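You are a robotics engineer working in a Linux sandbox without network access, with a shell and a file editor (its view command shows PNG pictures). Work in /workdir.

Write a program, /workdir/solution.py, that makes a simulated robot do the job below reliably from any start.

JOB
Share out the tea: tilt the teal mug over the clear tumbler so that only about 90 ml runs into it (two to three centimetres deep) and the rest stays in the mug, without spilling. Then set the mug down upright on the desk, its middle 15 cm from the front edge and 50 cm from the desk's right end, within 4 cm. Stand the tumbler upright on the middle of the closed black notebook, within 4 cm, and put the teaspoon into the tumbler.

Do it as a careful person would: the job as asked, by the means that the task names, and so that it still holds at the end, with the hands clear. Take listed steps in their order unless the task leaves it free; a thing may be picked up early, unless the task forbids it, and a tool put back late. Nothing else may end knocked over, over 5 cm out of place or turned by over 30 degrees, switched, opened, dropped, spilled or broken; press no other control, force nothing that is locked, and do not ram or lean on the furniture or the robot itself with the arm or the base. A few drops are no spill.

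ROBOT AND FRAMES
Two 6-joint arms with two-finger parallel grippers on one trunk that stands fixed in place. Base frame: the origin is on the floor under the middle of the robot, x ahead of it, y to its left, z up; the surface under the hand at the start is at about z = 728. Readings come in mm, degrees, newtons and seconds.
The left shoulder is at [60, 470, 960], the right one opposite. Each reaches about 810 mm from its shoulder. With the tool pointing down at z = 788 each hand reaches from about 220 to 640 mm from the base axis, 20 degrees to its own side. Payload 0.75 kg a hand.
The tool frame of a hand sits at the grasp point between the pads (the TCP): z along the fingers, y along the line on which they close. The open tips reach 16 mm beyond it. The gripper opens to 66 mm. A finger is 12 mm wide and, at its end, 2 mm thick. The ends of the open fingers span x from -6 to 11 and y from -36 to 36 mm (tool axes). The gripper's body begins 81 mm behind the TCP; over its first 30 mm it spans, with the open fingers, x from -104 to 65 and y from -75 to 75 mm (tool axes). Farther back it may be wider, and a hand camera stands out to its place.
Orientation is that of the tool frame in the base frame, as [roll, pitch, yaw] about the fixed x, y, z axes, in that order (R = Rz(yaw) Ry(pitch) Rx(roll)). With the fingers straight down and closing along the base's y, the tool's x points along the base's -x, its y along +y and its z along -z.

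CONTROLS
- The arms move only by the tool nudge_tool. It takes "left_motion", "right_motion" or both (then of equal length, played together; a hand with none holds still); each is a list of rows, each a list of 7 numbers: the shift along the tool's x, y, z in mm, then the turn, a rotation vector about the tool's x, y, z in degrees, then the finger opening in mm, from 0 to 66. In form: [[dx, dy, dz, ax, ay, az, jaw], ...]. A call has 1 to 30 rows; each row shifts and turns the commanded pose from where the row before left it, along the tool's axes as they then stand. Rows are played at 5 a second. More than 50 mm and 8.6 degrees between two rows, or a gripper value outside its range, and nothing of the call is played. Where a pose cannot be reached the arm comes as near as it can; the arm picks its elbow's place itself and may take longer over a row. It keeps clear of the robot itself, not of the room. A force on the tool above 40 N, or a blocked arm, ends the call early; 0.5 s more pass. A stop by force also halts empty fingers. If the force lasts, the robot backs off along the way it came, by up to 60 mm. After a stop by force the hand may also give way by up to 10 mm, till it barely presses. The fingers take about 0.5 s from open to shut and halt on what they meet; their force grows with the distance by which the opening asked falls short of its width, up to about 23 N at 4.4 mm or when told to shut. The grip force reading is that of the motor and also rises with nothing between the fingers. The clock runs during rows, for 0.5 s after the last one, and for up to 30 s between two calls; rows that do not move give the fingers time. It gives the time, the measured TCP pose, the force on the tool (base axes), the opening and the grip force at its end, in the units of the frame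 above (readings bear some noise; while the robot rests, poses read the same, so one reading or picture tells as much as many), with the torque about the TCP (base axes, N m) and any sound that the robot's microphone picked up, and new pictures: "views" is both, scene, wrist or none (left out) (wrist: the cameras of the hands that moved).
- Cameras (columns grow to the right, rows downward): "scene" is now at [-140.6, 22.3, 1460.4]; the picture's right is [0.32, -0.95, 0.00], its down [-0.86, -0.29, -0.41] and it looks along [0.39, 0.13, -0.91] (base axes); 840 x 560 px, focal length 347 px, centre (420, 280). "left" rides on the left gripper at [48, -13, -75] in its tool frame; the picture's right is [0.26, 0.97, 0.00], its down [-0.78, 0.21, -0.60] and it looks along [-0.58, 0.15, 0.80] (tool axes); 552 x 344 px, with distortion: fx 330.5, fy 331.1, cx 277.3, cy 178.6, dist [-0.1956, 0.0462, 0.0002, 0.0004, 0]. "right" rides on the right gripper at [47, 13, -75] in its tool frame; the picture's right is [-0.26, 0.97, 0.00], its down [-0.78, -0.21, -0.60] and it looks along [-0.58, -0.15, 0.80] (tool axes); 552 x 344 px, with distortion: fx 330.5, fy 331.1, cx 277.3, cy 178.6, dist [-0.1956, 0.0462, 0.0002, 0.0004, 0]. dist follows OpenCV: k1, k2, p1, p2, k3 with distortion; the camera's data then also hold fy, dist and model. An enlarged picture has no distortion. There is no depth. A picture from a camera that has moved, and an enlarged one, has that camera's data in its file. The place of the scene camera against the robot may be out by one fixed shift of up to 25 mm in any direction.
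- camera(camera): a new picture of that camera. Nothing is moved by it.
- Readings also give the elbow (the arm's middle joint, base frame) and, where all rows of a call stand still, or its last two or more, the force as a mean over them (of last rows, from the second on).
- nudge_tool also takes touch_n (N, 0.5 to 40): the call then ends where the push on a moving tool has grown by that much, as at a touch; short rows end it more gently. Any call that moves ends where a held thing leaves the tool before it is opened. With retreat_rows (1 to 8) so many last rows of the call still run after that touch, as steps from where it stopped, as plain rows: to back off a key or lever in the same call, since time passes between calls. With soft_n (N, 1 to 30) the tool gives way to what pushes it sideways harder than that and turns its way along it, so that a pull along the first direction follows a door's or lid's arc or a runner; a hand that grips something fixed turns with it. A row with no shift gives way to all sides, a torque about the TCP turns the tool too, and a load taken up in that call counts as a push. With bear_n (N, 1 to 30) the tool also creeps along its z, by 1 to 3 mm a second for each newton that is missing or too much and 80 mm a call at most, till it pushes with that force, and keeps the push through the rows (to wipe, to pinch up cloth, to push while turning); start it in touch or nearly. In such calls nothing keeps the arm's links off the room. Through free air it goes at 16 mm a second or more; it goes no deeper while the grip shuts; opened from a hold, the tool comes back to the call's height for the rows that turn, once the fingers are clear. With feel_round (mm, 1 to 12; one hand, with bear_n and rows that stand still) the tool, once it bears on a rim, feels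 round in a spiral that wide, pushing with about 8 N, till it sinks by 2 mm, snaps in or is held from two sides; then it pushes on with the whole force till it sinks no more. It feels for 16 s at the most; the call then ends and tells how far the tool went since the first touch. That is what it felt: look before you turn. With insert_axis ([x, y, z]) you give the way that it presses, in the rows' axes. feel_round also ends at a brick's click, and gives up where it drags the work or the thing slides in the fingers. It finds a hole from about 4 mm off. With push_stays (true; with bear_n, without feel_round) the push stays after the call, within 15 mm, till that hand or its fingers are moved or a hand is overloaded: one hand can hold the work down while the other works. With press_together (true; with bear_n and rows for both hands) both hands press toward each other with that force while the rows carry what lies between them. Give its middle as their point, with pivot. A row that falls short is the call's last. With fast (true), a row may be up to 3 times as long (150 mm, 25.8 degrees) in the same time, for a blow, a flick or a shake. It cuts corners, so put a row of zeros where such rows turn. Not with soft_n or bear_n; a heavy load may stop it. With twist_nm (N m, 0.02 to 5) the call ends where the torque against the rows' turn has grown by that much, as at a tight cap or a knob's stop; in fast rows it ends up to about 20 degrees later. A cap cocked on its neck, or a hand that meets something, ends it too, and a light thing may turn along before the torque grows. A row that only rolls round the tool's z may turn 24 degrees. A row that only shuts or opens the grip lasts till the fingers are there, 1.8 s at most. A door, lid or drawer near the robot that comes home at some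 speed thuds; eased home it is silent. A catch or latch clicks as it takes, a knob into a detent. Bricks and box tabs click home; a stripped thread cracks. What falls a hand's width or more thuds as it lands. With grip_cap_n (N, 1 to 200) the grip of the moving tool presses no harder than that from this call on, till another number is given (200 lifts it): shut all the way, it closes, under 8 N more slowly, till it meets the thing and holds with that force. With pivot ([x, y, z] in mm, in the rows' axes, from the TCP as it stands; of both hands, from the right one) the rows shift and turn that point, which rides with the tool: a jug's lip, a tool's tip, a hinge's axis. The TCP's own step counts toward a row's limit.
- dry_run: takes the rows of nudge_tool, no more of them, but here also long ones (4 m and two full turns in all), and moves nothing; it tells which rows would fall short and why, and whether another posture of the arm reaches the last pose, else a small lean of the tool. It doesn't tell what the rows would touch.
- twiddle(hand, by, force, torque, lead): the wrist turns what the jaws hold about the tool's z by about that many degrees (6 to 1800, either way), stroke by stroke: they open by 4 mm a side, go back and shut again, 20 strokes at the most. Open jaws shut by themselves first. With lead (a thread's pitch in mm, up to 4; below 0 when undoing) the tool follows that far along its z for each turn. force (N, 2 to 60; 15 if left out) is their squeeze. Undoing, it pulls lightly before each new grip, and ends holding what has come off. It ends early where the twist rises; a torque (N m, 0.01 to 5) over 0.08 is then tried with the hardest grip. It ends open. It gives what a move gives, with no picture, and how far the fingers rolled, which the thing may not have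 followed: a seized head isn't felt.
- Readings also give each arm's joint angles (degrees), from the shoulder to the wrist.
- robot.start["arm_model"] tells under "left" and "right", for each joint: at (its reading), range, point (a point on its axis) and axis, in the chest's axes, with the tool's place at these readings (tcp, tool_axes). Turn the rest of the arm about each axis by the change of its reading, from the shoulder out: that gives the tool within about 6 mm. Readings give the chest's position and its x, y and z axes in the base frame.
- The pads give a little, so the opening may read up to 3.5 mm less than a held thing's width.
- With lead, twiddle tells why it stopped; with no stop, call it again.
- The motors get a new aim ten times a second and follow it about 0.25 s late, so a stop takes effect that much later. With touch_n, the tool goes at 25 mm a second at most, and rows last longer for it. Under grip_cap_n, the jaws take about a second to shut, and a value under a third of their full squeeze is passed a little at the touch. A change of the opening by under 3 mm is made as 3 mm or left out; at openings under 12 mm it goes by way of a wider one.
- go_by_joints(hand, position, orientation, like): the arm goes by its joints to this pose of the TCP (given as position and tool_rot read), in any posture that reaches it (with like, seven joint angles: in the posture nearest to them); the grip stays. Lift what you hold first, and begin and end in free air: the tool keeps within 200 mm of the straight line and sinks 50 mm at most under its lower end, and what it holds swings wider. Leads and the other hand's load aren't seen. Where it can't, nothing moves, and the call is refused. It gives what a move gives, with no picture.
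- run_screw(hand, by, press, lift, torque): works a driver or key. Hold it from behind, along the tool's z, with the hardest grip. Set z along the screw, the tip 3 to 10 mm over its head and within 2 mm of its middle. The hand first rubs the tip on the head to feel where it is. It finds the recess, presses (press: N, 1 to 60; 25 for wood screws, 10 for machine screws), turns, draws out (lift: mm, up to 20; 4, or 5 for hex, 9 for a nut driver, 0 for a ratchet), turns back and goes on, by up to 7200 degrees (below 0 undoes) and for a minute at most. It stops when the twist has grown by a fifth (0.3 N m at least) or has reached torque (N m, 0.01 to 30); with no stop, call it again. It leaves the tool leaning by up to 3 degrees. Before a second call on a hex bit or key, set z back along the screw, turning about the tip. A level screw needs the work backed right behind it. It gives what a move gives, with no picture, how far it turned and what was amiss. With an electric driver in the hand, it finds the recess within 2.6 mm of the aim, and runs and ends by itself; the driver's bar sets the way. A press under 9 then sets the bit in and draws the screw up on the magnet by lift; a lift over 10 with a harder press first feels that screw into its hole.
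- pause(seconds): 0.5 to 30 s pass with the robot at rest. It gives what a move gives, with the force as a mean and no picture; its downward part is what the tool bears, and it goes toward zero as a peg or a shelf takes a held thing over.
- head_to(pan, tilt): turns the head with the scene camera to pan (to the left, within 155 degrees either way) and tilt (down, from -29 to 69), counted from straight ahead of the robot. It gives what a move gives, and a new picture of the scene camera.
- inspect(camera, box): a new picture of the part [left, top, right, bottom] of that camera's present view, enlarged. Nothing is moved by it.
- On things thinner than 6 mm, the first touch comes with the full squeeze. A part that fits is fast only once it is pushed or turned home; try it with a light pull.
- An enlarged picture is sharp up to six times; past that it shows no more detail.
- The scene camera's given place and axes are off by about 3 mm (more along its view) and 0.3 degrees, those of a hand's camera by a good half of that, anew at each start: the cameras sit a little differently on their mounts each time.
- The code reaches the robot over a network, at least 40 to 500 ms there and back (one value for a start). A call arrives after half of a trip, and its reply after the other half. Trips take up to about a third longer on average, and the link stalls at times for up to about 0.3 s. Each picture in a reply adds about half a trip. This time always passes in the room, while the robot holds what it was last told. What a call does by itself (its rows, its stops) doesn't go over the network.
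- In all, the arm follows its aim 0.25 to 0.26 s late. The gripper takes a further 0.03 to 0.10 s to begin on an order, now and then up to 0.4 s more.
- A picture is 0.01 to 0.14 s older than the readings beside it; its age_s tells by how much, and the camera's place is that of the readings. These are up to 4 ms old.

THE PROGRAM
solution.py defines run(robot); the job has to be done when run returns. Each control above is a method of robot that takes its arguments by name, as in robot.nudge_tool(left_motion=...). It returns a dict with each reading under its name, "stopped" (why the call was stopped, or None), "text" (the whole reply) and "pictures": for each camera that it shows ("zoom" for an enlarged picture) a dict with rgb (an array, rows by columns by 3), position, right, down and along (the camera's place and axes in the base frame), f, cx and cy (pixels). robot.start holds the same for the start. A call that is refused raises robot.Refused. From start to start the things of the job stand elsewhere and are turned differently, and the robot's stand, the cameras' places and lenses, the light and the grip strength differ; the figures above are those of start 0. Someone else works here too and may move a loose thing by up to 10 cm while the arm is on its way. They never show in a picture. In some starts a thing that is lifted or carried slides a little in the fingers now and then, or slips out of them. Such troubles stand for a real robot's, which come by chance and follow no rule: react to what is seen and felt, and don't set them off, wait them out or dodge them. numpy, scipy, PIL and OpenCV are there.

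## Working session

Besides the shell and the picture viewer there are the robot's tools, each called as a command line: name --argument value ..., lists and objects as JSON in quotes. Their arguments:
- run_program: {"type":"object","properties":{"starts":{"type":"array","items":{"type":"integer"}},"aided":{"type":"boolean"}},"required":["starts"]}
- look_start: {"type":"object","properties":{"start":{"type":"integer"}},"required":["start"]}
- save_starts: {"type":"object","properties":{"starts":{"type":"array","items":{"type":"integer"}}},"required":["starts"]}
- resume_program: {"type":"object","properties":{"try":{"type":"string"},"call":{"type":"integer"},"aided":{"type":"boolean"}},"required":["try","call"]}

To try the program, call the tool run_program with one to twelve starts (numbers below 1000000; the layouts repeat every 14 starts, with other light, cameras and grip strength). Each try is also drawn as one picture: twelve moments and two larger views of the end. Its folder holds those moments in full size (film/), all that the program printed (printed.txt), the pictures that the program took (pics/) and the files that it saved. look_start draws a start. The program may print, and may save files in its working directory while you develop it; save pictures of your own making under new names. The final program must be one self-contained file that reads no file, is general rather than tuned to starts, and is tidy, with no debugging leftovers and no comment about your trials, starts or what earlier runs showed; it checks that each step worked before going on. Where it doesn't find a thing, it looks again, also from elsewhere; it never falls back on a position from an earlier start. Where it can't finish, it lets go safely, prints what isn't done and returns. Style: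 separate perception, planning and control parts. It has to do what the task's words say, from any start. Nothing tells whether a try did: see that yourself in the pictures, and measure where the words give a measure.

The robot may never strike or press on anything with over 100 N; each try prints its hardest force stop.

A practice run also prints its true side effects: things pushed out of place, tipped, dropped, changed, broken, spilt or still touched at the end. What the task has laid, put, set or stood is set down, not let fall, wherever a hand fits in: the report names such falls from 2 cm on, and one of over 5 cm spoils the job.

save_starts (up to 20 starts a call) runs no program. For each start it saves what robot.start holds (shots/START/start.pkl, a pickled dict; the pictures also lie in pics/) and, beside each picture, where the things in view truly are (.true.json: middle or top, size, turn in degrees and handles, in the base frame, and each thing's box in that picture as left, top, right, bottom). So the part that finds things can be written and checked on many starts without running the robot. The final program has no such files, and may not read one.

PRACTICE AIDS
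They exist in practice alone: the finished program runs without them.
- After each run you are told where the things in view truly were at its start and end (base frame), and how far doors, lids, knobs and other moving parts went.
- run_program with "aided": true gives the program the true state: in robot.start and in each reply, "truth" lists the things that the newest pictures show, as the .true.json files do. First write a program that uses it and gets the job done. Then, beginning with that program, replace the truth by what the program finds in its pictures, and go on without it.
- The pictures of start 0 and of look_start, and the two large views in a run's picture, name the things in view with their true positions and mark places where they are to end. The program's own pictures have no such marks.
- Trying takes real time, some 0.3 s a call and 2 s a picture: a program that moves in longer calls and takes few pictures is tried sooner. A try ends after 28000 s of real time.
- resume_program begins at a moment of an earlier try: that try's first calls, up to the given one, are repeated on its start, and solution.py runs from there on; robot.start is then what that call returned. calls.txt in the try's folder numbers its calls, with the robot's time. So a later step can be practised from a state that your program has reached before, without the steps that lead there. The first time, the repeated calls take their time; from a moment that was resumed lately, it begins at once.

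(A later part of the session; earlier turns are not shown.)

```bash
cd /workdir/dev; cat src/a_head.py src/b_view.py src/c_things.py
```

```text
"""Share out the tea: pour 90 ml from the mug into the tumbler, set the mug down at its
place, stand the tumbler on the notebook and put the teaspoon into it.

Lengths are in millimetres, angles in degrees, volumes in millilitres, places in the base frame.
"""
from collections import Counter, namedtuple
from contextlib import suppress
from functools import cached_property
from itertools import product

import cv2
import numpy as np
from scipy.spatial.transform import Rotation

# The job
SHARE = 90.0
MUG_FROM_FRONT, MUG_FROM_END = 150.0, 500.0

# The desk and the black platform that carries the arms
DESK = 728.0
PLATFORM_TOP, PLATFORM_FRONT, PLATFORM_SIDE = 833.0, 179.0, 600.0

# The things
MUG_HEIGHT, MUG_RADIUS, MUG_BORE, MUG_DEPTH, HANDLE_REACH = 96.0, 38.4, 34.3, 87.0, 77.0
TUMBLER_HEIGHT, TUMBLER_RADIUS, TUMBLER_FOOT, TUMBLER_BORE, TUMBLER_DEPTH = 90.7, 38.6, 36.0, 33.3, 77.7
MUG_SECTION, TUMBLER_SECTION = np.pi * MUG_BORE ** 2 / 1000, np.pi * TUMBLER_BORE ** 2 / 1000
NOTEBOOK_LENGTH, NOTEBOOK_WIDTH, NOTEBOOK_THICKNESS = 210.0, 155.0, 13.0
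SPOON_LENGTH = 140.0

# A finger: its tip beyond the tool's origin, its middle along the tool's x, the slant of its edges
FINGER_TIP, FINGER_MIDDLE, FINGER_TAPER = 16.0, 2.5, 15.0


# ======================================================================================
# Geometry
# ======================================================================================

UP = np.array([0.0, 0.0, 1.0])
Pose = namedtuple("Pose", "position axes")


def unit(v):
    v = np.asarray(v, float)
    return v / np.linalg.norm(v, axis=-1, keepdims=True)


def heading(degrees):
    """Level unit vector(s) at an angle from the base's x."""
    a = np.radians(degrees)
    return np.stack([np.cos(a), np.sin(a), np.zeros_like(a)], -1)


def bearing(v):
    return float(np.degrees(np.arctan2(v[1], v[0])))


def wrap(degrees):
    return (degrees + 180.0) % 360.0 - 180.0


def turn(vector):
    """Rotation matrix of a rotation vector."""
    return Rotation.from_rotvec(vector, degrees=True).as_matrix()


def turn_vector(matrix):
    return Rotation.from_matrix(matrix).as_rotvec(degrees=True)


def turn_onto(a, b):
    """The least rotation that takes unit vector a to b."""
    normal = np.cross(a, b)
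    return turn(unit(normal + 1e-12) * np.degrees(np.arctan2(np.linalg.norm(normal), a @ b)))


def tilt_of(axis):
    return float(np.degrees(np.arccos(np.clip(axis[2], -1, 1))))


def at_height(point, z):
    return np.array([point[0], point[1], z], float)


def gap(a, b):
    """Level distance between two points."""
    return float(np.hypot(a[0] - b[0], a[1] - b[1]))


def circle(centre, axis, radius, count=90):
    """Points of a circle and their outward directions."""
    outward = heading(np.linspace(0, 360, count, endpoint=False)) @ turn_onto(UP, axis).T
    return centre + radius * outward, outward


# ======================================================================================
# Perception: pictures and outline fitting
# ======================================================================================

class View:
    """One picture with the pose and lens of its camera."""

    def __init__(self, picture, shift=(0, 0, 0)):
        self.rgb = picture["rgb"].astype(np.float32)
        self.height, self.width = self.rgb.shape[:2]
        self.position = np.asarray(picture["position"], float) + shift
        self.axes = np.array([picture["right"], picture["down"], picture["along"]], float)
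        self.focal = np.array([picture["f"], picture.get("fy", picture["f"])])
        self.centre = np.array([picture["cx"], picture["cy"]]) - 0.5
        self.k1, self.k2 = picture["dist"][:2] if "dist" in picture else (0.0, 0.0)
        self.blocked = np.zeros((self.height, self.width), np.uint8)

    def project(self, points):
        local = (points - self.position) @ self.axes.T
        flat = local[..., :2] / np.maximum(local[..., 2:], 1e-3)
        r2 = np.minimum((flat ** 2).sum(-1, keepdims=True), 2.0)
        return flat * (1 + self.k1 * r2 + self.k2 * r2 ** 2) * self.focal + self.centre

    def on_plane(self, pixels, z):
        """Where the rays of these pixels meet the level plane at height z."""
        flat = bent = (np.asarray(pixels, float) - self.centre) / self.focal
        for _ in range(8):
            r2 = (flat ** 2).sum(-1, keepdims=True)
            flat = bent / (1 + self.k1 * r2 + self.k2 * r2 ** 2)
        ray = flat @ self.axes[:2] + self.axes[2]
        return self.position + ray * (z - self.position[2]) / ray[..., 2:]

    def scale(self, points):
        """Pixels per millimetre at these points."""
        return self.focal[0] / ((points - self.position) @ self.axes[2])

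    def silhouette(self, points):
        """The pixels covered by the convex body that these points span."""
        corners = np.clip(self.project(points), -1e4, 1e4).round().astype(np.int32)
        return cv2.fillConvexPoly(np.zeros_like(self.blocked), cv2.convexHull(corners), 1)

    def block_black(self):
        """Blocks out black patches, such as a hand, all but their borders."""
        black = (self.rgb.max(-1) < 90) & (np.ptp(self.rgb, axis=-1) < 25)
        self.blocked |= cv2.dilate(cv2.erode(black.astype(np.uint8), np.ones((13, 13))), np.ones((9, 9)))

    def shows(self, pixels, margin=1):
        inside = ((pixels >= margin) & (pixels <= [self.width - 1 - margin, self.height - 1 - margin])).all(-1)
        return inside & (sample(self.blocked, pixels) == 0)

    def behind_platform(self, points):
        """Which of these points the platform hides."""
        reach = (PLATFORM_TOP - self.position[2]) / np.minimum(points[..., 2:] - self.position[2], -1e-3)
        crossing = self.position + reach * (points - self.position)
        covered = (crossing[..., 0] < PLATFORM_FRONT + 6) & (np.abs(crossing[..., 1]) < PLATFORM_SIDE + 6)
        return covered & (points[..., 2] < PLATFORM_TOP - 30)

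    def top_view(self, image, centre, size, step, angle=0.0):
        """An image resampled on a level grid (rows along the angle): values, what is seen, points."""
        rows, columns = (np.arange(-half, half + 1) * step for half in (int(s / 2 / step) for s in size))
        points = centre + rows[:, None, None] * heading(angle) + columns[None, :, None] * heading(angle + 90)
        blur = 0.4 * step * abs(self.scale(centre))
        pixels = self.project(points)
        values = sample(cv2.GaussianBlur(image, (0, 0), min(blur, 4.0)) if blur > 0.5 else image, pixels)
        return values, self.shows(pixels) & ~self.behind_platform(points), points

    @cached_property
    def _smooth(self):
        return np.moveaxis(cv2.GaussianBlur(self.rgb, (0, 0), 0.7), -1, 0)

    @cached_property
    def red(self):
        return np.log(self._smooth[0] + 15)

    @cached_property
    def light(self):
        return np.log(self._smooth.sum(0) + 30)

    @cached_property
    def teal(self):
        r, g, b = self._smooth
        return 3 * ((g + b) / 2 - r) / (r + g + b + 30)

    @cached_property
    def white(self):
        """Higher on the mug's rim than on its body, even where that glares."""
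        return self.red - np.maximum(self.teal, 0)

    @cached_property
    def warmth(self):
        """High on wood, low on metal and on anything grey or black."""
        r, _, b = self._smooth
        return (r - b) / (r + b + 40)


def sample(image, pixels):
    pixels = np.clip(pixels, -1e4, 1e4).astype(np.float32)
    if pixels.ndim == 2:
        return sample(image, pixels[None])[0]
    return cv2.remap(image, pixels[..., 0], pixels[..., 1], cv2.INTER_LINEAR, borderMode=cv2.BORDER_REPLICATE)


def ramp(values, low, high):
    return np.clip((values - low) / (high - low), 0, 1)


def correlate(values, template):
    """The mean of the values under a template, at every place."""
    template = (template / template.sum()).astype(np.float32)
    return cv2.filter2D(values.astype(np.float32), -1, template, borderType=cv2.BORDER_CONSTANT)


# A stretch of a thing's outline. The image falls outward across it or, where ridge gives a
# half width, is darkest on it. It lies pad beyond the points, as the edge of a rounded body does.
Contour = namedtuple("Contour", "points outward image ridge pad", defaults=(0.0, 0.0))
Fit = namedtuple("Fit", "params quality")


def contour_pixels(view, contour):
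    """Pixels of a contour and its outward normals in the picture."""
    pixels = view.project(contour.points)
    along = unit(np.gradient(pixels, axis=0) + 1e-9)
    normals = np.stack([along[:, 1], -along[:, 0]], 1)
    away = view.project(contour.points + contour.outward) - pixels
    normals *= np.where((normals * away).sum(1, keepdims=True) < 0, -1, 1)
    return pixels + normals * contour.pad * view.scale(contour.points)[:, None], normals


def search_edges(view, contour, reach):
    """For each contour point, the best edge or ridge along its normal."""
    pixels, normals = contour_pixels(view, contour)
    scale = float(np.clip(np.median(view.scale(contour.points)), 0.1, 8))
    span = max(2, round(2 * contour.ridge * scale)) if contour.ridge else 3
    count = int(2 * max(reach * scale, 2.0)) + span
    offsets = np.arange(-count, count + 1) / 2
    places = pixels[:, None] + offsets[None, :, None] * normals[:, None]
    profile = cv2.GaussianBlur(sample(contour.image, places), (0, 0), 1.2, sigmaY=0.01)
    inner, middle, outer = profile[:, :-2 * span], profile[:, span:-span], profile[:, 2 * span:]
    response = np.minimum(inner, outer) - middle if contour.ridge else inner - outer
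    places, offsets = places[:, span:-span], offsets[span:-span]
    response = response * view.shows(places, 3)
    best = (response * (1 - 0.5 * (offsets / offsets[-1]) ** 2)).argmax(1)
    strength = response[np.arange(len(best)), best]
    near = np.abs(np.arange(len(offsets)) - best[:, None]) <= span
    weight = (np.maximum(response - 0.6 * strength[:, None], 0) + 1e-9) * near
    found = (weight * offsets).sum(1) / weight.sum(1)
    usable = view.shows(pixels, 3) & ~view.behind_platform(contour.points)
    return pixels + found[:, None] * normals, normals, strength, usable


def fit_outline(view, outline, start, spread, reaches, contrast=0.12, in_view=0.4):
    """Moves a model's outline onto the picture's edges, seeking as far as each reach in turn.

    outline(params) gives the contours, and spread how far each parameter may be from its start.
    The quality is the share of the outline in view that ends on an edge; at least in_view of it should be.
    """
    start, spread = np.asarray(start, float), np.asarray(spread, float)
    params = start.copy()
    for reach in reaches:
        contours = outline(params)
        found, normals, strength, usable = map(np.concatenate, zip(*(search_edges(view, c, reach) for c in contours)))
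        weight = ramp(strength, contrast, 2 * contrast) * usable
        scale = abs(float(np.median(view.scale(contours[0].points))))
        noise = max(0.5, 0.2 * reach * scale)

        def misses(p):
            return ((np.concatenate([contour_pixels(view, c)[0] for c in outline(p)]) - found) * normals).sum(1)

        miss, change = misses(params), np.zeros(len(params))
        slope = np.stack([(misses(params + nudge) - miss) / 0.01 for nudge in 0.01 * np.eye(len(params))], 1)
        for _ in range(10):
            trust = weight / (noise ** 2 + (miss + slope @ change) ** 2)
            change = -np.linalg.solve(slope.T @ (trust[:, None] * slope) + np.diag(spread ** -2.0),
                                      slope.T @ (trust * miss) + (params - start) / spread ** 2)
        params = params + change
    agree = (np.abs(misses(params)) < max(1.5, 0.8 * scale)) & (weight > 0.3)
    return Fit(params, agree.sum() / max(usable.sum(), in_view * len(usable)))


def best_fit(fits):
    return max(fits, key=lambda fit: fit.quality)


# ======================================================================================
# Perception: the things
# ======================================================================================

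Vessel = namedtuple("Vessel", "rim axis handle", defaults=(UP, None))
Flat = namedtuple("Flat", "centre yaw")
Edge = namedtuple("Edge", "point outward")


def camera_shift(view, guess=(0, 0, 0), spread=(25, 25, 25)):
    """How far the head camera lies from its given place, by the edges of the robot's platform."""
    def outline(shift):
        front = np.linspace([PLATFORM_FRONT, -520, PLATFORM_TOP], [PLATFORM_FRONT, 520, PLATFORM_TOP], 60)
        contours = [Contour(front - shift, heading(0), -view.red)]
        for sign in (-1, 1):
            side = np.linspace([-160, 0, 0], [160, 0, 0], 50) + [0, sign * PLATFORM_SIDE, PLATFORM_TOP]
            contours.append(Contour(side - shift, heading(90 * sign), -view.red))
        return contours

    fit = fit_outline(view, outline, guess, spread, [45, 25, 12, 6, 3], contrast=0.2)
    return fit.params if fit.quality > 0.4 else None


def mug_outline(view, rim, axis, count=90):
    """The white rim, the two sides and the rounded foot of the mug."""
    toward = view.position - rim
    above = toward @ axis
    toward = toward - above * axis
    nearness = min(MUG_RADIUS / np.linalg.norm(toward), 0.99)
    toward = unit(toward)
    across = np.cross(axis, toward)
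    contours = [Contour(*circle(rim - 0.3 * axis, axis, MUG_RADIUS - 0.4, count), view.white)]
    for sign in (-1, 1):
        outward = nearness * toward + sign * np.sqrt(1 - nearness ** 2) * across
        side = rim + MUG_RADIUS * outward - np.linspace(8, MUG_HEIGHT - 10, 25)[:, None] * axis
        contours.append(Contour(side, outward, view.teal))
    arc = np.linspace(-1, 1, 40)
    arc = arc * np.arccos(nearness) if above > -MUG_HEIGHT else np.pi + arc * np.arccos(-nearness)
    outward = np.cos(arc)[:, None] * toward + np.sin(arc)[:, None] * across
    rounding = 8.0
    foot = rim - (MUG_HEIGHT - rounding) * axis + (MUG_RADIUS - rounding) * outward
    return contours + [Contour(foot, outward - axis, view.teal, pad=rounding)]


def teal_blobs(view, z):
    """Places at height z of the teal patches that may belong to the mug, the largest first."""
    _, g, b = np.moveaxis(view.rgb, -1, 0)
    mask = (view.teal > 0.25) & (g > 0.75 * b) & (b > 0.6 * g) & (g > 40)
    _, _, stats, centres = cv2.connectedComponentsWithStats(mask.astype(np.uint8))
    places = view.on_plane(centres[1:], z)
    areas = stats[1:, cv2.CC_STAT_AREA] / view.scale(places) ** 2
    return [places[i] for i in np.argsort(-areas) if 200 < areas[i] < 20000 and np.linalg.norm(places[i, :2]) < 1000]


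def rim_places(view, image, centre, size, ridge):
    """Places around a centre where a rim shows, as a dark ridge or a bright edge, the best first."""
    margin = int(TUMBLER_RADIUS) + 5
    values, seen, points = view.top_view(image, centre, np.add(size, 2 * margin), 1.0)
    values = np.where(seen, values, np.nan)
    rows, columns = np.subtract(values.shape, 2 * margin)

    def shifted(offset):
< truncated lines 340-374 >
...[20, 20, 15, 8, 8],
                               [15, 12, 8, 4, 2, 2]) for offset in ((0, 0), (15, 0), (-15, 0), (0, 15), (0, -15)))
    return Vessel(*pose(fit.params)) if fit.quality > 0.45 else None


def mug_silhouette(view, rim):
    return view.silhouette(np.vstack([circle(rim + z * UP, UP, MUG_RADIUS + 2)[0] for z in (1, 6 - MUG_HEIGHT)]))


def handle_bearing(view, rim):
    """The way the handle points, from the teal that shows beside the mug's body."""
    evidence = ((view.teal > 0.12) - np.float32(0.4)) * (mug_silhouette(view, rim) == 0)
    evidence = cv2.GaussianBlur(evidence, (0, 0), 2 * view.scale(rim))
    arc = np.radians(np.linspace(-80, 80, 40))
    radii, drops = MUG_RADIUS + (HANDLE_REACH - 5 - MUG_RADIUS) * np.cos(arc), 44 + 30 * np.sin(arc)
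    bearings = np.arange(-180, 180, 3.0)
    handles = rim + radii[None, :, None] * heading(bearings)[:, None] - drops[None, :, None] * UP
    return float(bearings[sample(evidence, view.project(handles)).sum(1).argmax()])


def glass_rim(view, rim, axis):
    return [Contour(*circle(rim, axis, TUMBLER_RADIUS), view.light, ridge=2.0)]


def white_rim(view, rim, axis):
    return [Contour(*circle(rim, axis, MUG_RADIUS), view.red)]


def tea_below_rim(view, rim, bore, drops):
    """How far below a rim the tea stands, from where it meets the far wall."""
    outward = heading(bearing(rim - view.position) + np.linspace(-35, 35, 30))
    fit = best_fit(fit_outline(view, lambda p: [Contour(rim - p[0] * UP + bore * outward, outward, -view.light)],
                               [drop], [20], [6, 3, 2], contrast=0.08) for drop in drops)
    return float(fit.params[0]) if fit.quality > 0.52 else None


def tea_in_mug(view, mug):
    rim = fit_outline(view, lambda p: mug_outline(view, p, UP), mug.rim, [10, 10, 10], [3, 2, 2]).params
    drop = tea_below_rim(view, rim, MUG_BORE, range(20, 80, 10))
    return None if drop is None else MUG_SECTION * (MUG_DEPTH - drop)


def tea_in_tumbler(view, tumbler):
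    drop = tea_below_rim(view, tumbler.rim, TUMBLER_BORE, range(30, 80, 8))
    return None if drop is None else TUMBLER_SECTION * (TUMBLER_DEPTH - drop)


def find_tumbler(view, near, size, tea, least=0.4):
    """The tumbler with so much tea in it, on the desk in an area around a place, if at least this share of it shows."""
    rim = at_height(near, DESK + TUMBLER_HEIGHT)
    drop = TUMBLER_DEPTH - tea / TUMBLER_SECTION

    def outline(p):
        far = heading(bearing(p - view.position) + np.linspace(-80, 80, 45))
        return glass_rim(view, p, UP) + [Contour(p - drop * UP + TUMBLER_BORE * far, far, -view.light)] * (tea > 0)

    fit = best_fit(fit_outline(view, outline, place, [10, 10, 1], [3, 2, 2], contrast=0.06)
                   for place in rim_places(view, view.light, rim, size, ridge=True))
    return Vessel(at_height(fit.params, rim[2])) if fit.quality > least else None


def find_tumbler_on(view, notebook):
    """The tumbler on the black cover, where its rim is faint but its sides and the foot of its tea shine."""
    top = notebook.centre[2] + TUMBLER_HEIGHT

    def outline(p):
        rim = at_height(p, top)
        toward = bearing(view.position - rim)
        contours = glass_rim(view, rim, UP)
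        for outward in heading(toward + np.array([-86, 86])):
            side = np.linspace(TUMBLER_RADIUS * outward - 25 * UP, TUMBLER_FOOT * outward - 75 * UP, 25)
            contours.append(Contour(rim + side, outward, view.red))
        front = heading(toward + np.linspace(-45, 45, 30))
        foot = rim - TUMBLER_DEPTH * UP + (TUMBLER_BORE + 1) * front
        return contours + [Contour(foot, front - UP, view.red)]

    steps = np.arange(-84, 85, 14)
    fit = best_fit(fit_outline(view, outline, notebook.centre[:2] + offset, [15, 15], [9, 4, 2, 2], contrast=0.06)
                   for offset in product(steps, steps))
    return Vessel(at_height(fit.params, top)) if fit.quality > 0.45 else None


def find_rim(view, guess, outline, reach):
    """A vessel's rim as a hand's camera sees it, within reach of a guess."""
    sway = turn_onto(UP, guess.axis)

    def pose(p):
        return guess.rim + p[:3], turn(sway @ [p[3], p[4], 0]) @ guess.axis

    steps = np.arange(-(reach // 10), reach // 10 + 1) * 10
    fit = best_fit(fit_outline(view, lambda p: outline(view, *pose(p)), [*sway @ [a, b, 0], 0, 0], [15, 15, 10, 3, 3],
                               [8, 4, 2, 2], contrast=0.08) for a, b in product(steps, steps))
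    return Vessel(*pose(fit.params), guess.handle) if fit.quality > 0.45 else None


def find_gripped_mug(view, gripped, tool):
    """The mug as the camera of the hand that holds it sees it; it may have slid and swung since it was gripped."""
    def pose(p):
        swing = turn(tool.axes @ [p[3], p[4], 0])
        rim = gripped.rim + tool.axes @ [p[0], p[1], 0] - p[2] * gripped.axis
        return tool.position + swing @ (rim - tool.position), swing @ gripped.axis

    bite = (gripped.rim - tool.position) @ gripped.axis + FINGER_TIP
    fits = [fit_outline(view, lambda p: mug_outline(view, *pose(p), count=240), [shift, 0, slide, 0, swing],
                        [4, 1.5, 10, 1.5, 6], [6, 4, 2, 2], contrast=0.08, in_view=0.2)
            for shift, slide, swing in product((-6, 0, 6), np.arange(0, bite, 8), (0, -14, 14))]
    fit = best_fit(fit._replace(quality=fit.quality * (fit.params[2] < bite + 3)) for fit in fits)
    return Vessel(*pose(fit.params)) if fit.quality > 0.5 else None


def template_grid(half, step, yaw):
    """Coordinates along and across a thing with this yaw, for the cells of a template."""
    x, y = np.meshgrid(*[np.arange(-int(half / step), int(half / step) + 1) * step] * 2, indexing="ij")
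    c, s, _ = heading(yaw)
    return c * x + s * y, c * y - s * x


def best_match(scorer, yaws, points):
    """Score, place and yaw of the best cell that a scorer gives over all yaws."""
    matches = []
    for yaw in yaws:
        score = scorer(yaw)
        matches.append((float(score.max()), points[np.unravel_index(score.argmax(), score.shape)], float(yaw)))
    return max(matches, key=lambda match: match[0])


def find_notebook(view, near, size, least=0.42):
    """The black notebook, within an area around a place, if at least this share of it shows."""
    top, step = DESK + NOTEBOOK_THICKNESS, 4.0
    rgb, seen, points = view.top_view(view.rgb, at_height(near, top), np.add(size, 280), step)
    brightness = rgb.max(-1)
    dark = (1 - 2 * ramp(brightness / np.median(brightness[seen]), 0.45, 0.7)) * seen

    def scorer(yaw):
        along, across = template_grid(160, step, yaw)
        beyond = np.maximum(np.abs(along) - NOTEBOOK_LENGTH / 2, np.abs(across) - NOTEBOOK_WIDTH / 2)
        return np.minimum(correlate(dark, beyond < -2), correlate(-dark, (beyond > 4) & (beyond < 20)) + 0.2)

    score, centre, yaw = best_match(scorer, range(0, 180, 4), points)

    def outline(p):
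        contours = []
        for quarter in range(4):
            depth, width = (NOTEBOOK_LENGTH, NOTEBOOK_WIDTH)[::-1 if quarter % 2 else 1]
            outward, along = heading(p[2] + 90 * quarter), heading(p[2] + 90 * quarter + 90)
            side = at_height(p, top) + outward * depth / 2 + np.linspace(-0.45, 0.45, 30)[:, None] * width * along
            contours.append(Contour(side, outward, -view.red))
        return contours

    fit = fit_outline(view, outline, [*centre[:2], yaw], [8, 8, 4], [12, 8, 6])
    return Flat(at_height(fit.params, top), fit.params[2]) if score > least else None


def spoon_shape(along):
    """Half width and height of the spoon at distances from its middle toward the bowl."""
    handle = np.interp(along, [-70, -67, -62, -45, 0, 18, 26], [0, 3.5, 4.5, 4.3, 2.8, 2.2, 3.5], left=-9, right=-9)
    bowl = 14.3 * np.sqrt(np.maximum(1 - ((along - 47) / 23) ** 2, 0))
    height = np.interp(along, [-70, -50, -20, 10, 25, 70], [2, 3, 8, 13, 11, 8])
    return np.where(along > SPOON_LENGTH / 2, -9, np.where(along > 24, np.maximum(bowl, handle), handle)), height


def find_spoon(view, near, size, yaws=range(0, 360, 5)):
    """The teaspoon on the desk, within an area around a place; its yaw points to the bowl."""
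    step = 1.5
    warmth, seen, points = view.top_view(view.warmth, at_height(near, DESK + 7), np.add(size, 170), step)
    wood = np.percentile(warmth[seen], 70) if seen.any() else 0
    if wood < 0.05:
        return None
    metal = ramp(1 - warmth / wood, 0.15, 0.55)
    metal, bare = np.where(seen, metal, 0.45), np.where(seen, 1 - metal, 0.65)

    def scorer(yaw):
        along, across = template_grid(86, step, yaw)
        beside = np.abs(across) - spoon_shape(along)[0]
        score = 1.0
        for part in (along < 22, along > 26):
            margins = [correlate(bare, part & (beside > 4) & (beside < 11) & (sign * across > 0)) for sign in (-1, 1)]
            score = score * np.maximum(correlate(metal, part & (beside < 0.5)) + np.minimum(*margins) - 1, 0)
        return np.sqrt(score)

    score, centre, yaw = best_match(scorer, yaws, points)

    def outline(p):
        along = np.r_[np.linspace(-69, 22, 40), 47 - 22.8 * np.cos(np.linspace(0.3, np.pi, 30))]
        half_width, height = spoon_shape(along)
        spine = p[:3] + along[:, None] * heading(p[3]) + height[:, None] * UP
        sides = [spine + half_width[:, None] * heading(p[3] + side) for side in (-90, 90)]
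        return [Contour(points, points - spine, -view.warmth) for points in sides]

    fit = fit_outline(view, outline, [*centre[:2], DESK, yaw], [6, 6, 2, 4], [5, 3, 2, 2], contrast=0.1 * wood)
    return Flat(at_height(fit.params, DESK), fit.params[3]) if score > max(0.3, 0.78 - fit.quality) else None


def changes(view, before, centre, size, centre_before=None):
    """Where a picture differs from an earlier one, on a level grid of millimetres; and the grid's points."""
    now, seen, points = view.top_view(view.rgb, centre, size, 1.0)
    then, seen_then, _ = before.top_view(before.rgb, centre if centre_before is None else centre_before, size, 1.0)
    ratio = np.log((now + 15) / (then + 15))
    ratio -= np.median(ratio[seen & seen_then], 0)
    return ramp(np.abs(ratio).max(-1), 0.25, 0.5) * (seen & seen_then), points


def find_held_spoon(view, before, frame):
    """The level shift of the held teaspoon's bowl from where a frame puts it, by a picture taken without it."""
    along = np.linspace(0, SPOON_LENGTH / 2, 50)
    half_width, height = spoon_shape(along)
    bowl = frame.position + frame.axes @ [47, 0, 8]
    template = np.zeros((141, 141), np.uint8)
    for x, radius, z in zip(along, half_width, height):
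        section = frame.position + np.array([[x, -radius, z], [x, radius, z], [x, 0, z - 0.5 * radius]]) @ frame.axes.T
        cells = view.on_plane(view.project(section), bowl[2]) - bowl + 70
        cv2.fillConvexPoly(template, cells[:, 1::-1].round().astype(np.int32), 1)
    template = cv2.morphologyEx(template, cv2.MORPH_CLOSE, np.ones((3, 3)))
    beside = cv2.distanceTransform(1 - template, cv2.DIST_L2, 3)
    changed, points = changes(view, before, bowl, (220, 220))
    score = (correlate(changed, template) - correlate(changed, (beside > 3) & (beside < 9)))[70:-70, 70:-70]
    return points[70:-70, 70:-70][np.unravel_index(score.argmax(), score.shape)] - bowl if score.max() > 0.3 else None


def spoon_shows_in(view, tumbler, before, tumbler_before):
    """Whether something has come to stand in the tumbler's tea since an earlier picture."""
    surface, surface_before = (vessel.rim - 0.55 * TUMBLER_HEIGHT * UP for vessel in (tumbler, tumbler_before))
    changed, points = changes(view, before, surface, (120, 120), surface_before)
    inside = np.linalg.norm(points - surface, axis=-1) < TUMBLER_BORE - 3
    return cv2.erode(changed, np.ones((2, 2)))[inside].sum() > 30


def bare_wood(view, near, size, step):
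    """The desk top around a place, seen from above: its colours and where it is bare."""
    rgb, seen, _ = view.top_view(view.rgb, at_height(near, DESK), size, step)
    warmth = (rgb[..., 0] - rgb[..., 2]) / (rgb[..., 0] + rgb[..., 2] + 40)
    wood = seen & (warmth > 0.6 * np.percentile(np.r_[0, warmth[seen]], 80))
    return rgb, cv2.erode(wood.astype(np.uint8), np.ones((9, 9))) > 0


def wood_grain(view, near):
    """The bearing of the desk's grain, which runs along it, taken toward the robot's right."""
    rgb, wood = bare_wood(view, near, (400, 700), 1.5)
    dx, dy = np.gradient(cv2.GaussianBlur(np.log(rgb.sum(-1) + 30), (0, 0), 1.5))
    slopes = (dx + 1j * dy)[wood]
    return float(np.degrees(np.angle((slopes ** 2 / (np.abs(slopes) ** 2 + 1e-5)).sum())) / 2 - 90)


def edge_lengths(view, centre, size, outward, desk_colour, beyond):
    """For lines square to a bearing: over how many millimetres each has the desk on its inside only."""
    step, band = 2.0, 5
    rgb, seen, points = view.top_view(view.rgb, centre, size, step, outward)
    colour = np.log(rgb + 12) - np.log(desk_colour + 12)
    unlit = cv2.dilate((~seen | (rgb.max(-1) < 0.38 * desk_colour[0])).astype(np.uint8), np.ones((band, 1))) > 0
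    tint = np.linalg.norm(colour - colour.mean(-1, keepdims=True), axis=-1)
    desk = ramp(tint, 0.24, 0.14) * ramp(colour.mean(-1), -0.45, -0.25) * ~unlit
    desk = ramp(cv2.blur(desk, (7, band)), 0.5, 0.9)
    colour, lasting = cv2.blur(colour, (3, band)), 1.0
    for rows in range(band + 1, band + 2 + int(beyond / step), band):
        change = ramp(np.linalg.norm(colour - np.roll(colour, -rows, 0), axis=-1), 0.15, 0.4)
        lasting = np.minimum(lasting, change * (1 - 0.8 * np.roll(desk, -rows, 0)))
    lengths = step * (desk * lasting * ~np.roll(unlit, -band - 1, 0)).sum(1)
    return lengths[:-rows], points[:-rows, points.shape[1] // 2] + (band + 1) / 2 * step * heading(outward)


def find_edge(view, inside, centre, size, outward, beyond):
    """The desk's edge that faces about this bearing: the first clear one in an area around a centre."""
    rgb, wood = bare_wood(view, inside, (250, 400), 2.0)
    if wood.sum() < 300:
        return None
    scans = [(*edge_lengths(view, at_height(centre, DESK), size, angle, np.median(rgb[wood], 0), beyond), angle)
             for angle in outward + np.arange(-6, 7)]
    longest = max(lengths.max() for lengths, _, _ in scans)
    if longest < 70:
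        return None
    lines = [(lengths[i], i, points[i], angle) for lengths, points, angle in scans
             for i in np.flatnonzero(lengths > 0.55 * longest)]
    first = min(line[1] for line in lines)
    _, _, point, angle = max((line for line in lines if line[1] < first + 20), key=lambda line: line[0])
    return Edge(point, angle)


def aim_by_landmark(view, pivot, seen_at, true_place):
    """Turns a hand's camera about the wrist so that a landmark shows at its true place."""
    correction = turn_onto(unit(seen_at - pivot), unit(true_place - pivot))
    view.position = true_place + correction @ (view.position - seen_at)
    view.axes = view.axes @ correction.T
```

```bash
cd /workdir/dev; cat src/d_plan.py
```

```text
# ======================================================================================
# Planning: the arms' kinematics and free room
# ======================================================================================

SHOULDERS = {"left": np.array([60.0, 470.0, 960.0]), "right": np.array([60.0, -470.0, 960.0])}
UPPER_ARM, FOREARM, WRIST_TO_TCP, ELBOW_SET = 305.9, 300.0, 200.0, 11.3
JOINT_LOW = np.array([-170.0, -100.0, 18.0, -172.0, -102.0, -172.0])
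JOINT_HIGH = np.array([170.0, 67.0, 165.0, 172.0, 122.0, 172.0])
STRETCHED = 48.0  # with the elbow straighter than this, the joints' friction alone reads as a force that stops the arm
HAND_BODY = np.array([*product((-104, -60, -20, 20, 65), (-75, -25, 25, 75), (-81, -111)),
                      *product((-45, 45), (-45, 45), (-160, -220))], float)
FINGER = np.array([[0, 0, 16], [12, 0, 16], [5, 50, -20], [0, 110, -10], [-8, 0, -65], [-8, 70, -65]], float)
FINGERS = np.array([*product([0], (-22, 22), (16, -20)), *product((-15, 15), (-40, 40), [-55])], float)
HOVER = 85.0  # a hand comes down to a thing from at least this far above
FREE_DEPTH = 420.0  # the monitor and the speakers stand farther from the desk's front edge


def about_z(degrees):
    c, s = np.cos(np.radians(degrees)), np.sin(np.radians(degrees))
    return np.array([[c, -s, 0], [s, c, 0], [0, 0, 1]])


def about_y(degrees):
    c, s = np.cos(np.radians(degrees)), np.sin(np.radians(degrees))
    return np.array([[c, 0, s], [0, 1, 0], [-s, 0, c]])


def compose(a, b):
    return Pose(a.position + a.axes @ b.position, a.axes @ b.axes)


def invert(pose):
    return Pose(-pose.axes.T @ pose.position, pose.axes.T)


def moved(pose, shift):
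    return Pose(pose.position + shift, pose.axes)


def angle_between(a, b):
    return np.linalg.norm(turn_vector(b.axes @ a.axes.T))


def wrist_of(tool):
    return tool.position - WRIST_TO_TCP * tool.axes[:, 2]


def tool_pose(side, joints):
    base = about_z(joints[0])
    upper, fore = base @ about_y(joints[1] + ELBOW_SET), base @ about_y(joints[1] + joints[2])
    axes = fore @ about_z(joints[3]) @ about_y(joints[4]) @ about_z(joints[5])
    return Pose(SHOULDERS[side] + UPPER_ARM * upper[:, 2] + FOREARM * fore[:, 2] + WRIST_TO_TCP * axes[:, 2], axes)


def joints_for(side, tool, near=(0, 0, 0, 0, 90, 0)):
    """The posture for a tool pose that is nearest to another, or None where there is none."""
    wrist = wrist_of(tool) - SHOULDERS[side]
    span = np.linalg.norm(wrist)
    bend = (span ** 2 - UPPER_ARM ** 2 - FOREARM ** 2) / (2 * UPPER_ARM * FOREARM)
    if abs(bend) >= 1:
        return None
    raised = np.arccos((UPPER_ARM ** 2 + span ** 2 - FOREARM ** 2) / (2 * UPPER_ARM * span))
    shoulder, elbow = np.degrees([np.arccos(wrist[2] / span) - raised, np.arccos(bend)])
    arm = [bearing(wrist), shoulder - ELBOW_SET, elbow + ELBOW_SET]
    m = (about_z(arm[0]) @ about_y(arm[1] + arm[2])).T @ tool.axes
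    roll, pitch, spin = bearing(m[:, 2]), tilt_of(m[:, 2]), bearing(m[2] * [-1, 1, 1])
    joints = min(np.r_[arm, roll, pitch, spin], np.r_[arm, wrap(roll + 180), -pitch, wrap(spin + 180)],
                 key=lambda q: abs(wrap(q[3] - near[3])) + abs(q[4] - near[4]))
    return joints if (joints > JOINT_LOW).all() and (joints < JOINT_HIGH).all() else None


def strain(joints):
    """Grows from 0 as a posture nears a joint's end, the straight wrist or the stretched elbow."""
    room = np.minimum(joints - JOINT_LOW, JOINT_HIGH - joints) / [20, 10, 15, 20, 15, 15]
    stretch = max(STRETCHED + 20 - joints[2], 0) / 20
    return float((np.maximum(1 - np.r_[room, abs(joints[4]) / 25], 0) ** 2).sum() + stretch ** 2)


class Room:
    """What a hand has to keep clear of: the desk, the platform, the desk's back and the vessels."""

    def __init__(self, front=None, vessels=()):
        self.front = front
        self.posts = [(vessel.rim, MUG_RADIUS) for vessel in vessels]
        self.posts += [(v.rim + (HANDLE_REACH - 16) * heading(v.handle) - 8 * UP, 16.0)
                       for v in vessels if v.handle is not None]

    def distance(self, points):
        """The least distance from these points to anything but the desk's top."""
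        x, y, z = points.T
        distances = [np.max([x - PLATFORM_FRONT, np.abs(y) - PLATFORM_SIDE, z - PLATFORM_TOP], 0)]
        distances += [np.maximum(np.hypot(x - top[0], y - top[1]) - radius, z - top[2]) for top, radius in self.posts]
        if self.front is not None:
            distances.append(FREE_DEPTH + (points - self.front.point) @ heading(self.front.outward))
        return float(np.min(distances))

    def clearance(self, tool, fingers=True):
        body = tool.position + HAND_BODY @ tool.axes.T
        tips = tool.position + FINGERS @ tool.axes.T
        headroom = body[:, 2].min() - DESK - NOTEBOOK_THICKNESS
        return min(self.distance(np.vstack([body, tips]) if fingers else body), headroom)

    def crowding(self, tool, fingers=True):
        """Grows from 0 as the hand comes near something; endless where it would touch."""
        clearance = self.clearance(tool, fingers)
        return np.inf if clearance < 2 else max(1 - clearance / 35, 0) ** 2


def track(side, tools, joints):
    """The postures that follow these tool poses on from a posture, or None."""
    path = [joints]
    for tool in tools:
        joints = joints_for(side, tool, joints)
        if joints is None or np.abs(joints - path[-1]).max() > 40:
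            return None
        path.append(joints)


def straight(side, joints, target):
    start = tool_pose(side, joints)
    shift, twist = target.position - start.position, turn_vector(target.axes @ start.axes.T)
    tools = (Pose(start.position + t * shift, turn(t * twist) @ start.axes) for t in np.linspace(0, 1, 13)[1:])
    return track(side, tools, joints)


def swing(side, joints, target, room):
    """A way from posture to posture for the empty hand, arched as high as it needs to be."""
    t = np.linspace(0, 1, 25)[:, None]
    paths = [joints + t * (target - joints) - arch * np.sin(np.pi * t) * [0, 1, 0, 0, 0, 0] for arch in (0, 6, 12, 20)]
    clearances = [min(room.clearance(tool_pose(side, q)) for q in path[1:-1]) for path in paths]
    return paths[int(np.argmax(np.minimum(clearances, 35)))]


def carry(side, joints, grip, target):
    """A way on which a held thing turns about the vertical and tilts as little and as late as it can."""
    start = compose(tool_pose(side, joints), invert(grip))
    first, last = bearing(start.axes[:, 0]), bearing(target.axes[:, 0])
    leaning = about_z(-first) @ start.axes
    tilting = turn_vector(about_z(-last) @ target.axes @ leaning.T)
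    spin = wrap(last - first)
    lateness = (2, 1, 0.6) if tilt_of(target.axes[:, 2]) > tilt_of(start.axes[:, 2]) else (0.6, 1, 2)
    for angle, power in product((spin, spin - np.copysign(360, spin)), lateness):
        poses = (Pose(start.position + t * (target.position - start.position),
                      about_z(first + t * angle) @ turn(t ** power * tilting) @ leaning)
                 for t in np.linspace(0, 1, 31)[1:])
        path = track(side, (compose(pose, grip) for pose in poses), joints)
        if path is not None and max(map(strain, path)) < max(strain(path[0]), strain(path[-1])) + 0.5:
            return path
    return None


def cheapest(options):
    """The feasible ones of (cost, choice) pairs, the cheapest first."""
    return sorted((option for option in options if np.isfinite(option[0])), key=lambda option: option[0])


def posture_cost(side, tool, room, rise, fingers=True):
    """How awkward it is to come down to a tool pose, and to leave it again by a rise."""
    high, low = joints_for(side, moved(tool, max(rise, HOVER) * UP)), joints_for(side, tool)
    if high is None or low is None or np.abs(high - low).max() > 60:
        return np.inf
    return max(strain(high), strain(low)) + room.crowding(tool, fingers)


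# ======================================================================================
# Planning: grips, the pour and the places
# ======================================================================================
# A vessel's frame lies at the middle of its rim, with z along its axis and x toward the
# fingers. The spoon's frame lies under its middle, with x toward the bowl. A grip is the
# tool's pose in the frame of what it holds.

Grasp = namedtuple("Grasp", "side frame grip")
DEEPEST_BITE, CARRY_GAP = 46.0, 30.0
SPOON_BITE = -35.0
MUG_RISE, TUMBLER_RISE, SPOON_RISE = TUMBLER_HEIGHT + CARRY_GAP, 56.0, 110.0


def upright(position, facing):
    return Pose(np.asarray(position, float), about_z(facing))


def lifted(grasp, rise):
    """The posture with the thing grasped and raised."""
    return joints_for(grasp.side, moved(compose(grasp.frame, grasp.grip), rise * UP))


def dry_bite(freeboard):
    """How deep the finger tips go into a vessel and stay out of its tea."""
    return min(freeboard - 7, DEEPEST_BITE)


def rim_grip(bite, lean, flip):
    """One finger inside the wall and one outside, the hand leaning along the rim, the wedge of the pad centred."""
    axes = about_z(90 * flip - 180) @ about_y(180 + lean)
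    depth = bite - max(abs(lean) - FINGER_TAPER, 0) / 2
    edges = np.r_[0, depth * np.tan(np.radians([lean - FINGER_TAPER, lean + FINGER_TAPER]))]
    tip = np.array([MUG_RADIUS - 2, flip * (edges.min() + edges.max()) / 2, -depth])
    return Pose(tip - axes @ [FINGER_MIDDLE, 0, FINGER_TIP], axes)


def grip_of(vessel, tool):
    """The grip with which a tool at this pose holds this vessel."""
    closing = tool.axes[:, 1] * np.sign(tool.axes[:, 1] @ (tool.position - vessel.rim))
    across = unit(np.cross(vessel.axis, closing))
    return compose(invert(Pose(vessel.rim, np.stack([np.cross(across, vessel.axis), across, vessel.axis], 1))), tool)


def rim_grasps(vessel, bite, room, rise):
    """The ways to take a vessel by its rim, the easiest first. Fingers that lean beyond their taper twist it askew."""
    beside_handle = np.array([-110, -90, -70, 70, 90, 110])
    facings = np.arange(0, 360, 15) if vessel.handle is None else vessel.handle + beside_handle
    options = []
    for side, flip, lean, facing in product(SHOULDERS, (1, -1), (0, -12, 12, -24, 24), facings):
        grasp = Grasp(side, upright(vessel.rim, facing), rim_grip(bite, lean, flip))
        in_view = flip == (1 if side == "right" else -1)
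        cost = posture_cost(side, compose(grasp.frame, grasp.grip), room, rise)
        cost += (lean / (48 if lean > 0 else 36)) ** 2 + 2.5 * (abs(lean) > FINGER_TAPER) + 0.05 * (not in_view)
        options.append((cost, grasp))
    return cheapest(options)


def set_down_way(side, joints, grip, spots, room, rise):
    """Cost, frame and way for standing a held vessel at one of some frames, coming from a rise above."""
    start = bearing(compose(tool_pose(side, joints), invert(grip)).axes[:, 0])
    options = cheapest((cost + posture_cost(side, compose(frame, grip), room, rise)
                        + 0.1 * abs(wrap(bearing(frame.axes[:, 0]) - start)) / 90, frame) for cost, frame in spots)
    for cost, frame in options[:6]:
        way = carry(side, joints, grip, moved(frame, rise * UP))
        if way is not None and straight(side, way[-1], compose(frame, grip)) is not None:
            return cost, frame, way
    return None


def mug_spots(goal, handle_offset, room):
    """Frames that put the mug, handle included, on its goal or as near to it as there is room."""
    shifts = [np.zeros(3), *(length * heading(way) for length in (20, 60) for way in range(0, 360, 45))]
    spots = []
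    for facing, shift in product(np.arange(0, 360, 20), shifts):
        handle = heading(facing + handle_offset)
        rim = at_height(goal, DESK + MUG_HEIGHT) - (HANDLE_REACH - MUG_RADIUS) / 4 * handle + shift
        outline = np.vstack([circle(rim, UP, MUG_RADIUS, 12)[0], rim + HANDLE_REACH * handle]) - 50 * UP
        free = room.distance(outline)
        if free > 10:
            spots.append((np.linalg.norm(shift) / 20 + max(1 - free / 50, 0), upright(rim, facing)))
    return sorted(spots, key=lambda spot: spot[0])[:40]


def any_facing(places):
    return [(cost, upright(place, facing)) for cost, place in places for facing in range(0, 360, 15)]


def relay_place(notebook, front):
    """Where the tumbler stands firm within reach of both hands: well on the notebook, or well off it on the desk."""
    places = np.array([*product(range(250, 460, 10), range(-120, 121, 10), [DESK])])
    along, across, _ = np.abs((places - notebook.centre) @ about_z(notebook.yaw)).T
    beside = np.maximum(along - NOTEBOOK_LENGTH / 2, across - NOTEBOOK_WIDTH / 2)
    inland = (front.point - places) @ heading(front.outward)
    margin = np.maximum(-beside - 4, np.minimum(beside, inland) - 20) - TUMBLER_FOOT
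    reach = np.max([np.linalg.norm((places - shoulder)[:, :2], axis=1) for shoulder in SHOULDERS.values()], 0)
    best = np.where(margin > 0, reach - 2 * np.minimum(margin, 12), np.inf).argmin()
    return places[best] + (TUMBLER_HEIGHT + NOTEBOOK_THICKNESS * (beside[best] < 0)) * UP


def tumbler_spots(tumbler, notebook, front):
    """Frames that put the tumbler on the notebook's middle or, if one hand cannot, where the other takes it on."""
    middle, relay = notebook.centre + TUMBLER_HEIGHT * UP, relay_place(notebook, front)
    nearer = [(0.4, middle + 12 * heading(bearing(shoulder - middle))) for shoulder in SHOULDERS.values()]
    return any_facing([(0.0, middle), *nearer] + [(1.0, relay)] * (gap(relay, tumbler.rim) > 40))


def transfer_grasps(vessel, bite, spots, room, rise):
    """The grasps with which one hand takes a vessel to one of some frames, the best first."""
    places, plans = {}, []
    for cost, grasp in rim_grasps(vessel, bite, room, rise):
        kind = (grasp.side, grasp.grip.axes.round(2).tobytes())
        if kind not in places:
            places[kind] = min((extra + posture_cost(grasp.side, compose(frame, grasp.grip), room, rise)
                                for extra, frame in spots), default=np.inf)
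        plans.append((cost + places[kind], grasp))
    return [grasp for _, grasp in cheapest(plans)[:10]
            if set_down_way(grasp.side, lifted(grasp, rise), grasp.grip, spots, room, rise)]


def mug_holds(tilt):
    """How much tea stays in the mug at a tilt."""
    x = (np.arange(100) + 0.5) / 50 * MUG_BORE - MUG_BORE
    depth = np.maximum(MUG_DEPTH - (MUG_BORE - x) * np.tan(np.radians(tilt)), 0)
    return float((2 * np.sqrt(MUG_BORE ** 2 - x ** 2) * depth).mean() * 2 * MUG_BORE / 1000)


def tilt_holding(volume):
    tilts = np.arange(89.0, 9.0, -1.0)
    return float(np.interp(volume, [mug_holds(tilt) for tilt in tilts], tilts))


def pour_frame(tumbler, facing, tilt, rise=0.0):
    """The mug's frame with its lip over the tumbler and its side just clear of the glass."""
    height = max(35 / np.tan(np.radians(tilt)) + 13, 24) + rise
    axes = about_z(facing) @ about_y(-tilt)
    return Pose(tumbler.rim + 4 * heading(facing) + height * UP + MUG_RADIUS * axes[:, 0], axes)


def ready_frame(tumbler, facing, tilt):
    """Like pour_frame, but with all of the mug above the glass."""
    frame = pour_frame(tumbler, facing, tilt)
    lowest = frame.position - MUG_RADIUS * frame.axes[:, 0] - MUG_HEIGHT * frame.axes[:, 2]
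    return moved(frame, (tumbler.rim[2] + CARRY_GAP - lowest[2]) * UP)


def pour_tilts(start, end):
    """The tilt row by row: briskly past the first drops, a short hold, and quickly back."""
    forth = np.linspace(start, end, int(np.ceil((end - start) / 2.3)) + 1)[1:]
    return np.r_[forth, [end] * 5, np.linspace(end, start - 4, 7)[1:]]


def pour_way(side, joints, grip, tumbler, tilt, room, eye):
    """The side from which the held mug best pours, seen side-on from the eye, and the way there."""
    sight = bearing(tumbler.rim - eye)
    options = []
    for facing in np.arange(0, 360, 10):
        frames = [ready_frame(tumbler, facing, tilt)]
        frames += [pour_frame(tumbler, facing, steeper) for steeper in np.linspace(tilt + 8, 92, 12)]
        tools = [compose(frame, grip) for frame in frames]
        first = joints_for(side, tools[0])
        path = None if first is None else track(side, tools, first)
        if path is not None:
            hurry = np.abs(np.diff(path[2:], axis=0)).max() / 20
            end_on = np.cos(np.radians(facing - sight)) ** 2
            cost = max(map(strain, path)) + max(map(room.crowding, tools)) + hurry + end_on
            options.append((cost, (facing, frames[0], first)))
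    for cost, (facing, frame, first) in cheapest(options)[:4]:
        way = carry(side, joints, grip, frame)
        if way is not None and np.abs(way[-1] - first).max() < 1:
            return cost, facing, way
    return None


def pour_grasps(mug, bite, tumbler, goal, tilt, room, eye):
    """The grasps with which one hand takes the mug, pours from it and reaches its goal, the best first."""
    sides = [side for side, shoulder in SHOULDERS.items() if gap(goal, shoulder) < 620]
    options = []
    for cost, grasp in [option for option in rim_grasps(mug, bite, room, MUG_RISE) if option[1].side in sides][:36]:
        way = pour_way(grasp.side, lifted(grasp, MUG_RISE), grasp.grip, tumbler, tilt, room, eye)
        if way:
            options.append((cost + way[0], grasp))
    return [grasp for _, grasp in cheapest(options)]


def spoon_grip(lean):
    """The finger tips on the desk at either edge of the handle, pointing toward the bowl by a lean."""
    axes = about_y(180 - lean)
    corner = 12 * max(np.sin(np.radians(lean)), 0)
    return Pose(np.array([SPOON_BITE, 0, corner]) - FINGER_TIP * axes[:, 2], axes)


def spoon_frame(tumbler, facing, slope):
    """The spoon's frame where it stands in the tumbler, the bowl's tip just above the floor."""
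    axes = about_z(facing) @ about_y(slope)
    above_floor = np.interp(slope, [54, 60], [11, 3])
    tip = tumbler.rim + (above_floor - TUMBLER_DEPTH) * UP + 0.55 * (90 - slope) * heading(facing)
    return Pose(tip - axes @ [SPOON_LENGTH / 2, 0, 8], axes)


def spoon_entry(tumbler, facing, slope):
    """The spoon's frame with the bowl's tip above the middle of the tumbler."""
    axes = spoon_frame(tumbler, facing, slope).axes
    return Pose(tumbler.rim + CARRY_GAP * UP - axes @ [SPOON_LENGTH / 2 - 8, 0, 8], axes)


def spoon_way(side, joints, grip, tumbler, room, eye):
    """Cost, facing, slope and way for bringing the held spoon over the tumbler, in sight of the eye."""
    sight = bearing(tumbler.rim - eye)
    options = []
    for facing, slope in product(np.arange(0, 360, 15), (54, 60, 68, 76)):
        high, low = (compose(frame(tumbler, facing, slope), grip) for frame in (spoon_entry, spoon_frame))
        first = joints_for(side, high)
        path = None if first is None else straight(side, first, low)
        if path is not None:
            hiding = 3 * max(-np.cos(np.radians(facing - sight)), 0)
            cost = max(map(strain, path)) + room.crowding(low, False) + hiding + (76 - slope) / 80
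            options.append((cost, (facing, slope)))
    for cost, (facing, slope) in cheapest(options)[:12]:
        way = carry(side, joints, grip, spoon_entry(tumbler, facing, slope))
        if way is not None and straight(side, way[-1], compose(spoon_frame(tumbler, facing, slope), grip)) is not None:
            return cost, facing, slope, way
    return None


def spoon_grasps(spoon, tumbler, room, eye):
    """The grasps with which one hand takes the spoon and stands it in the tumbler, the best first."""
    grasps, options = [], []
    for side, lean, askew in product(SHOULDERS, (20, 10, 0, -10, -20, -25, -30), (0, -7, 7, -14, 14)):
        grasp = Grasp(side, upright(spoon.centre, spoon.yaw + askew), spoon_grip(lean))
        cost = posture_cost(side, compose(grasp.frame, grasp.grip), room, SPOON_RISE)
        grasps.append((cost + abs(10 - lean) / 100 + (askew / 10) ** 2, grasp))
    for cost, grasp in cheapest(grasps)[:12]:
        way = spoon_way(grasp.side, lifted(grasp, SPOON_RISE), grasp.grip, tumbler, room, eye)
        if way:
            options.append((cost + way[0], grasp))
    return [grasp for _, grasp in cheapest(options)]


def looking_tool(side, camera, facing, room):
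    """A posture with the fingers down and the hand's camera near a place, looking about this way."""
    tools = (Pose(camera - 75 * UP + 48 * heading(way), about_z(way) @ about_y(180))
             for way in facing + np.array([0, -20, 20, -40, 40]))
    postures = (joints_for(side, tool) for tool in tools if room.clearance(tool) > 20)
    return next((joints for joints in postures if joints is not None and strain(joints) < 0.5), None)
```

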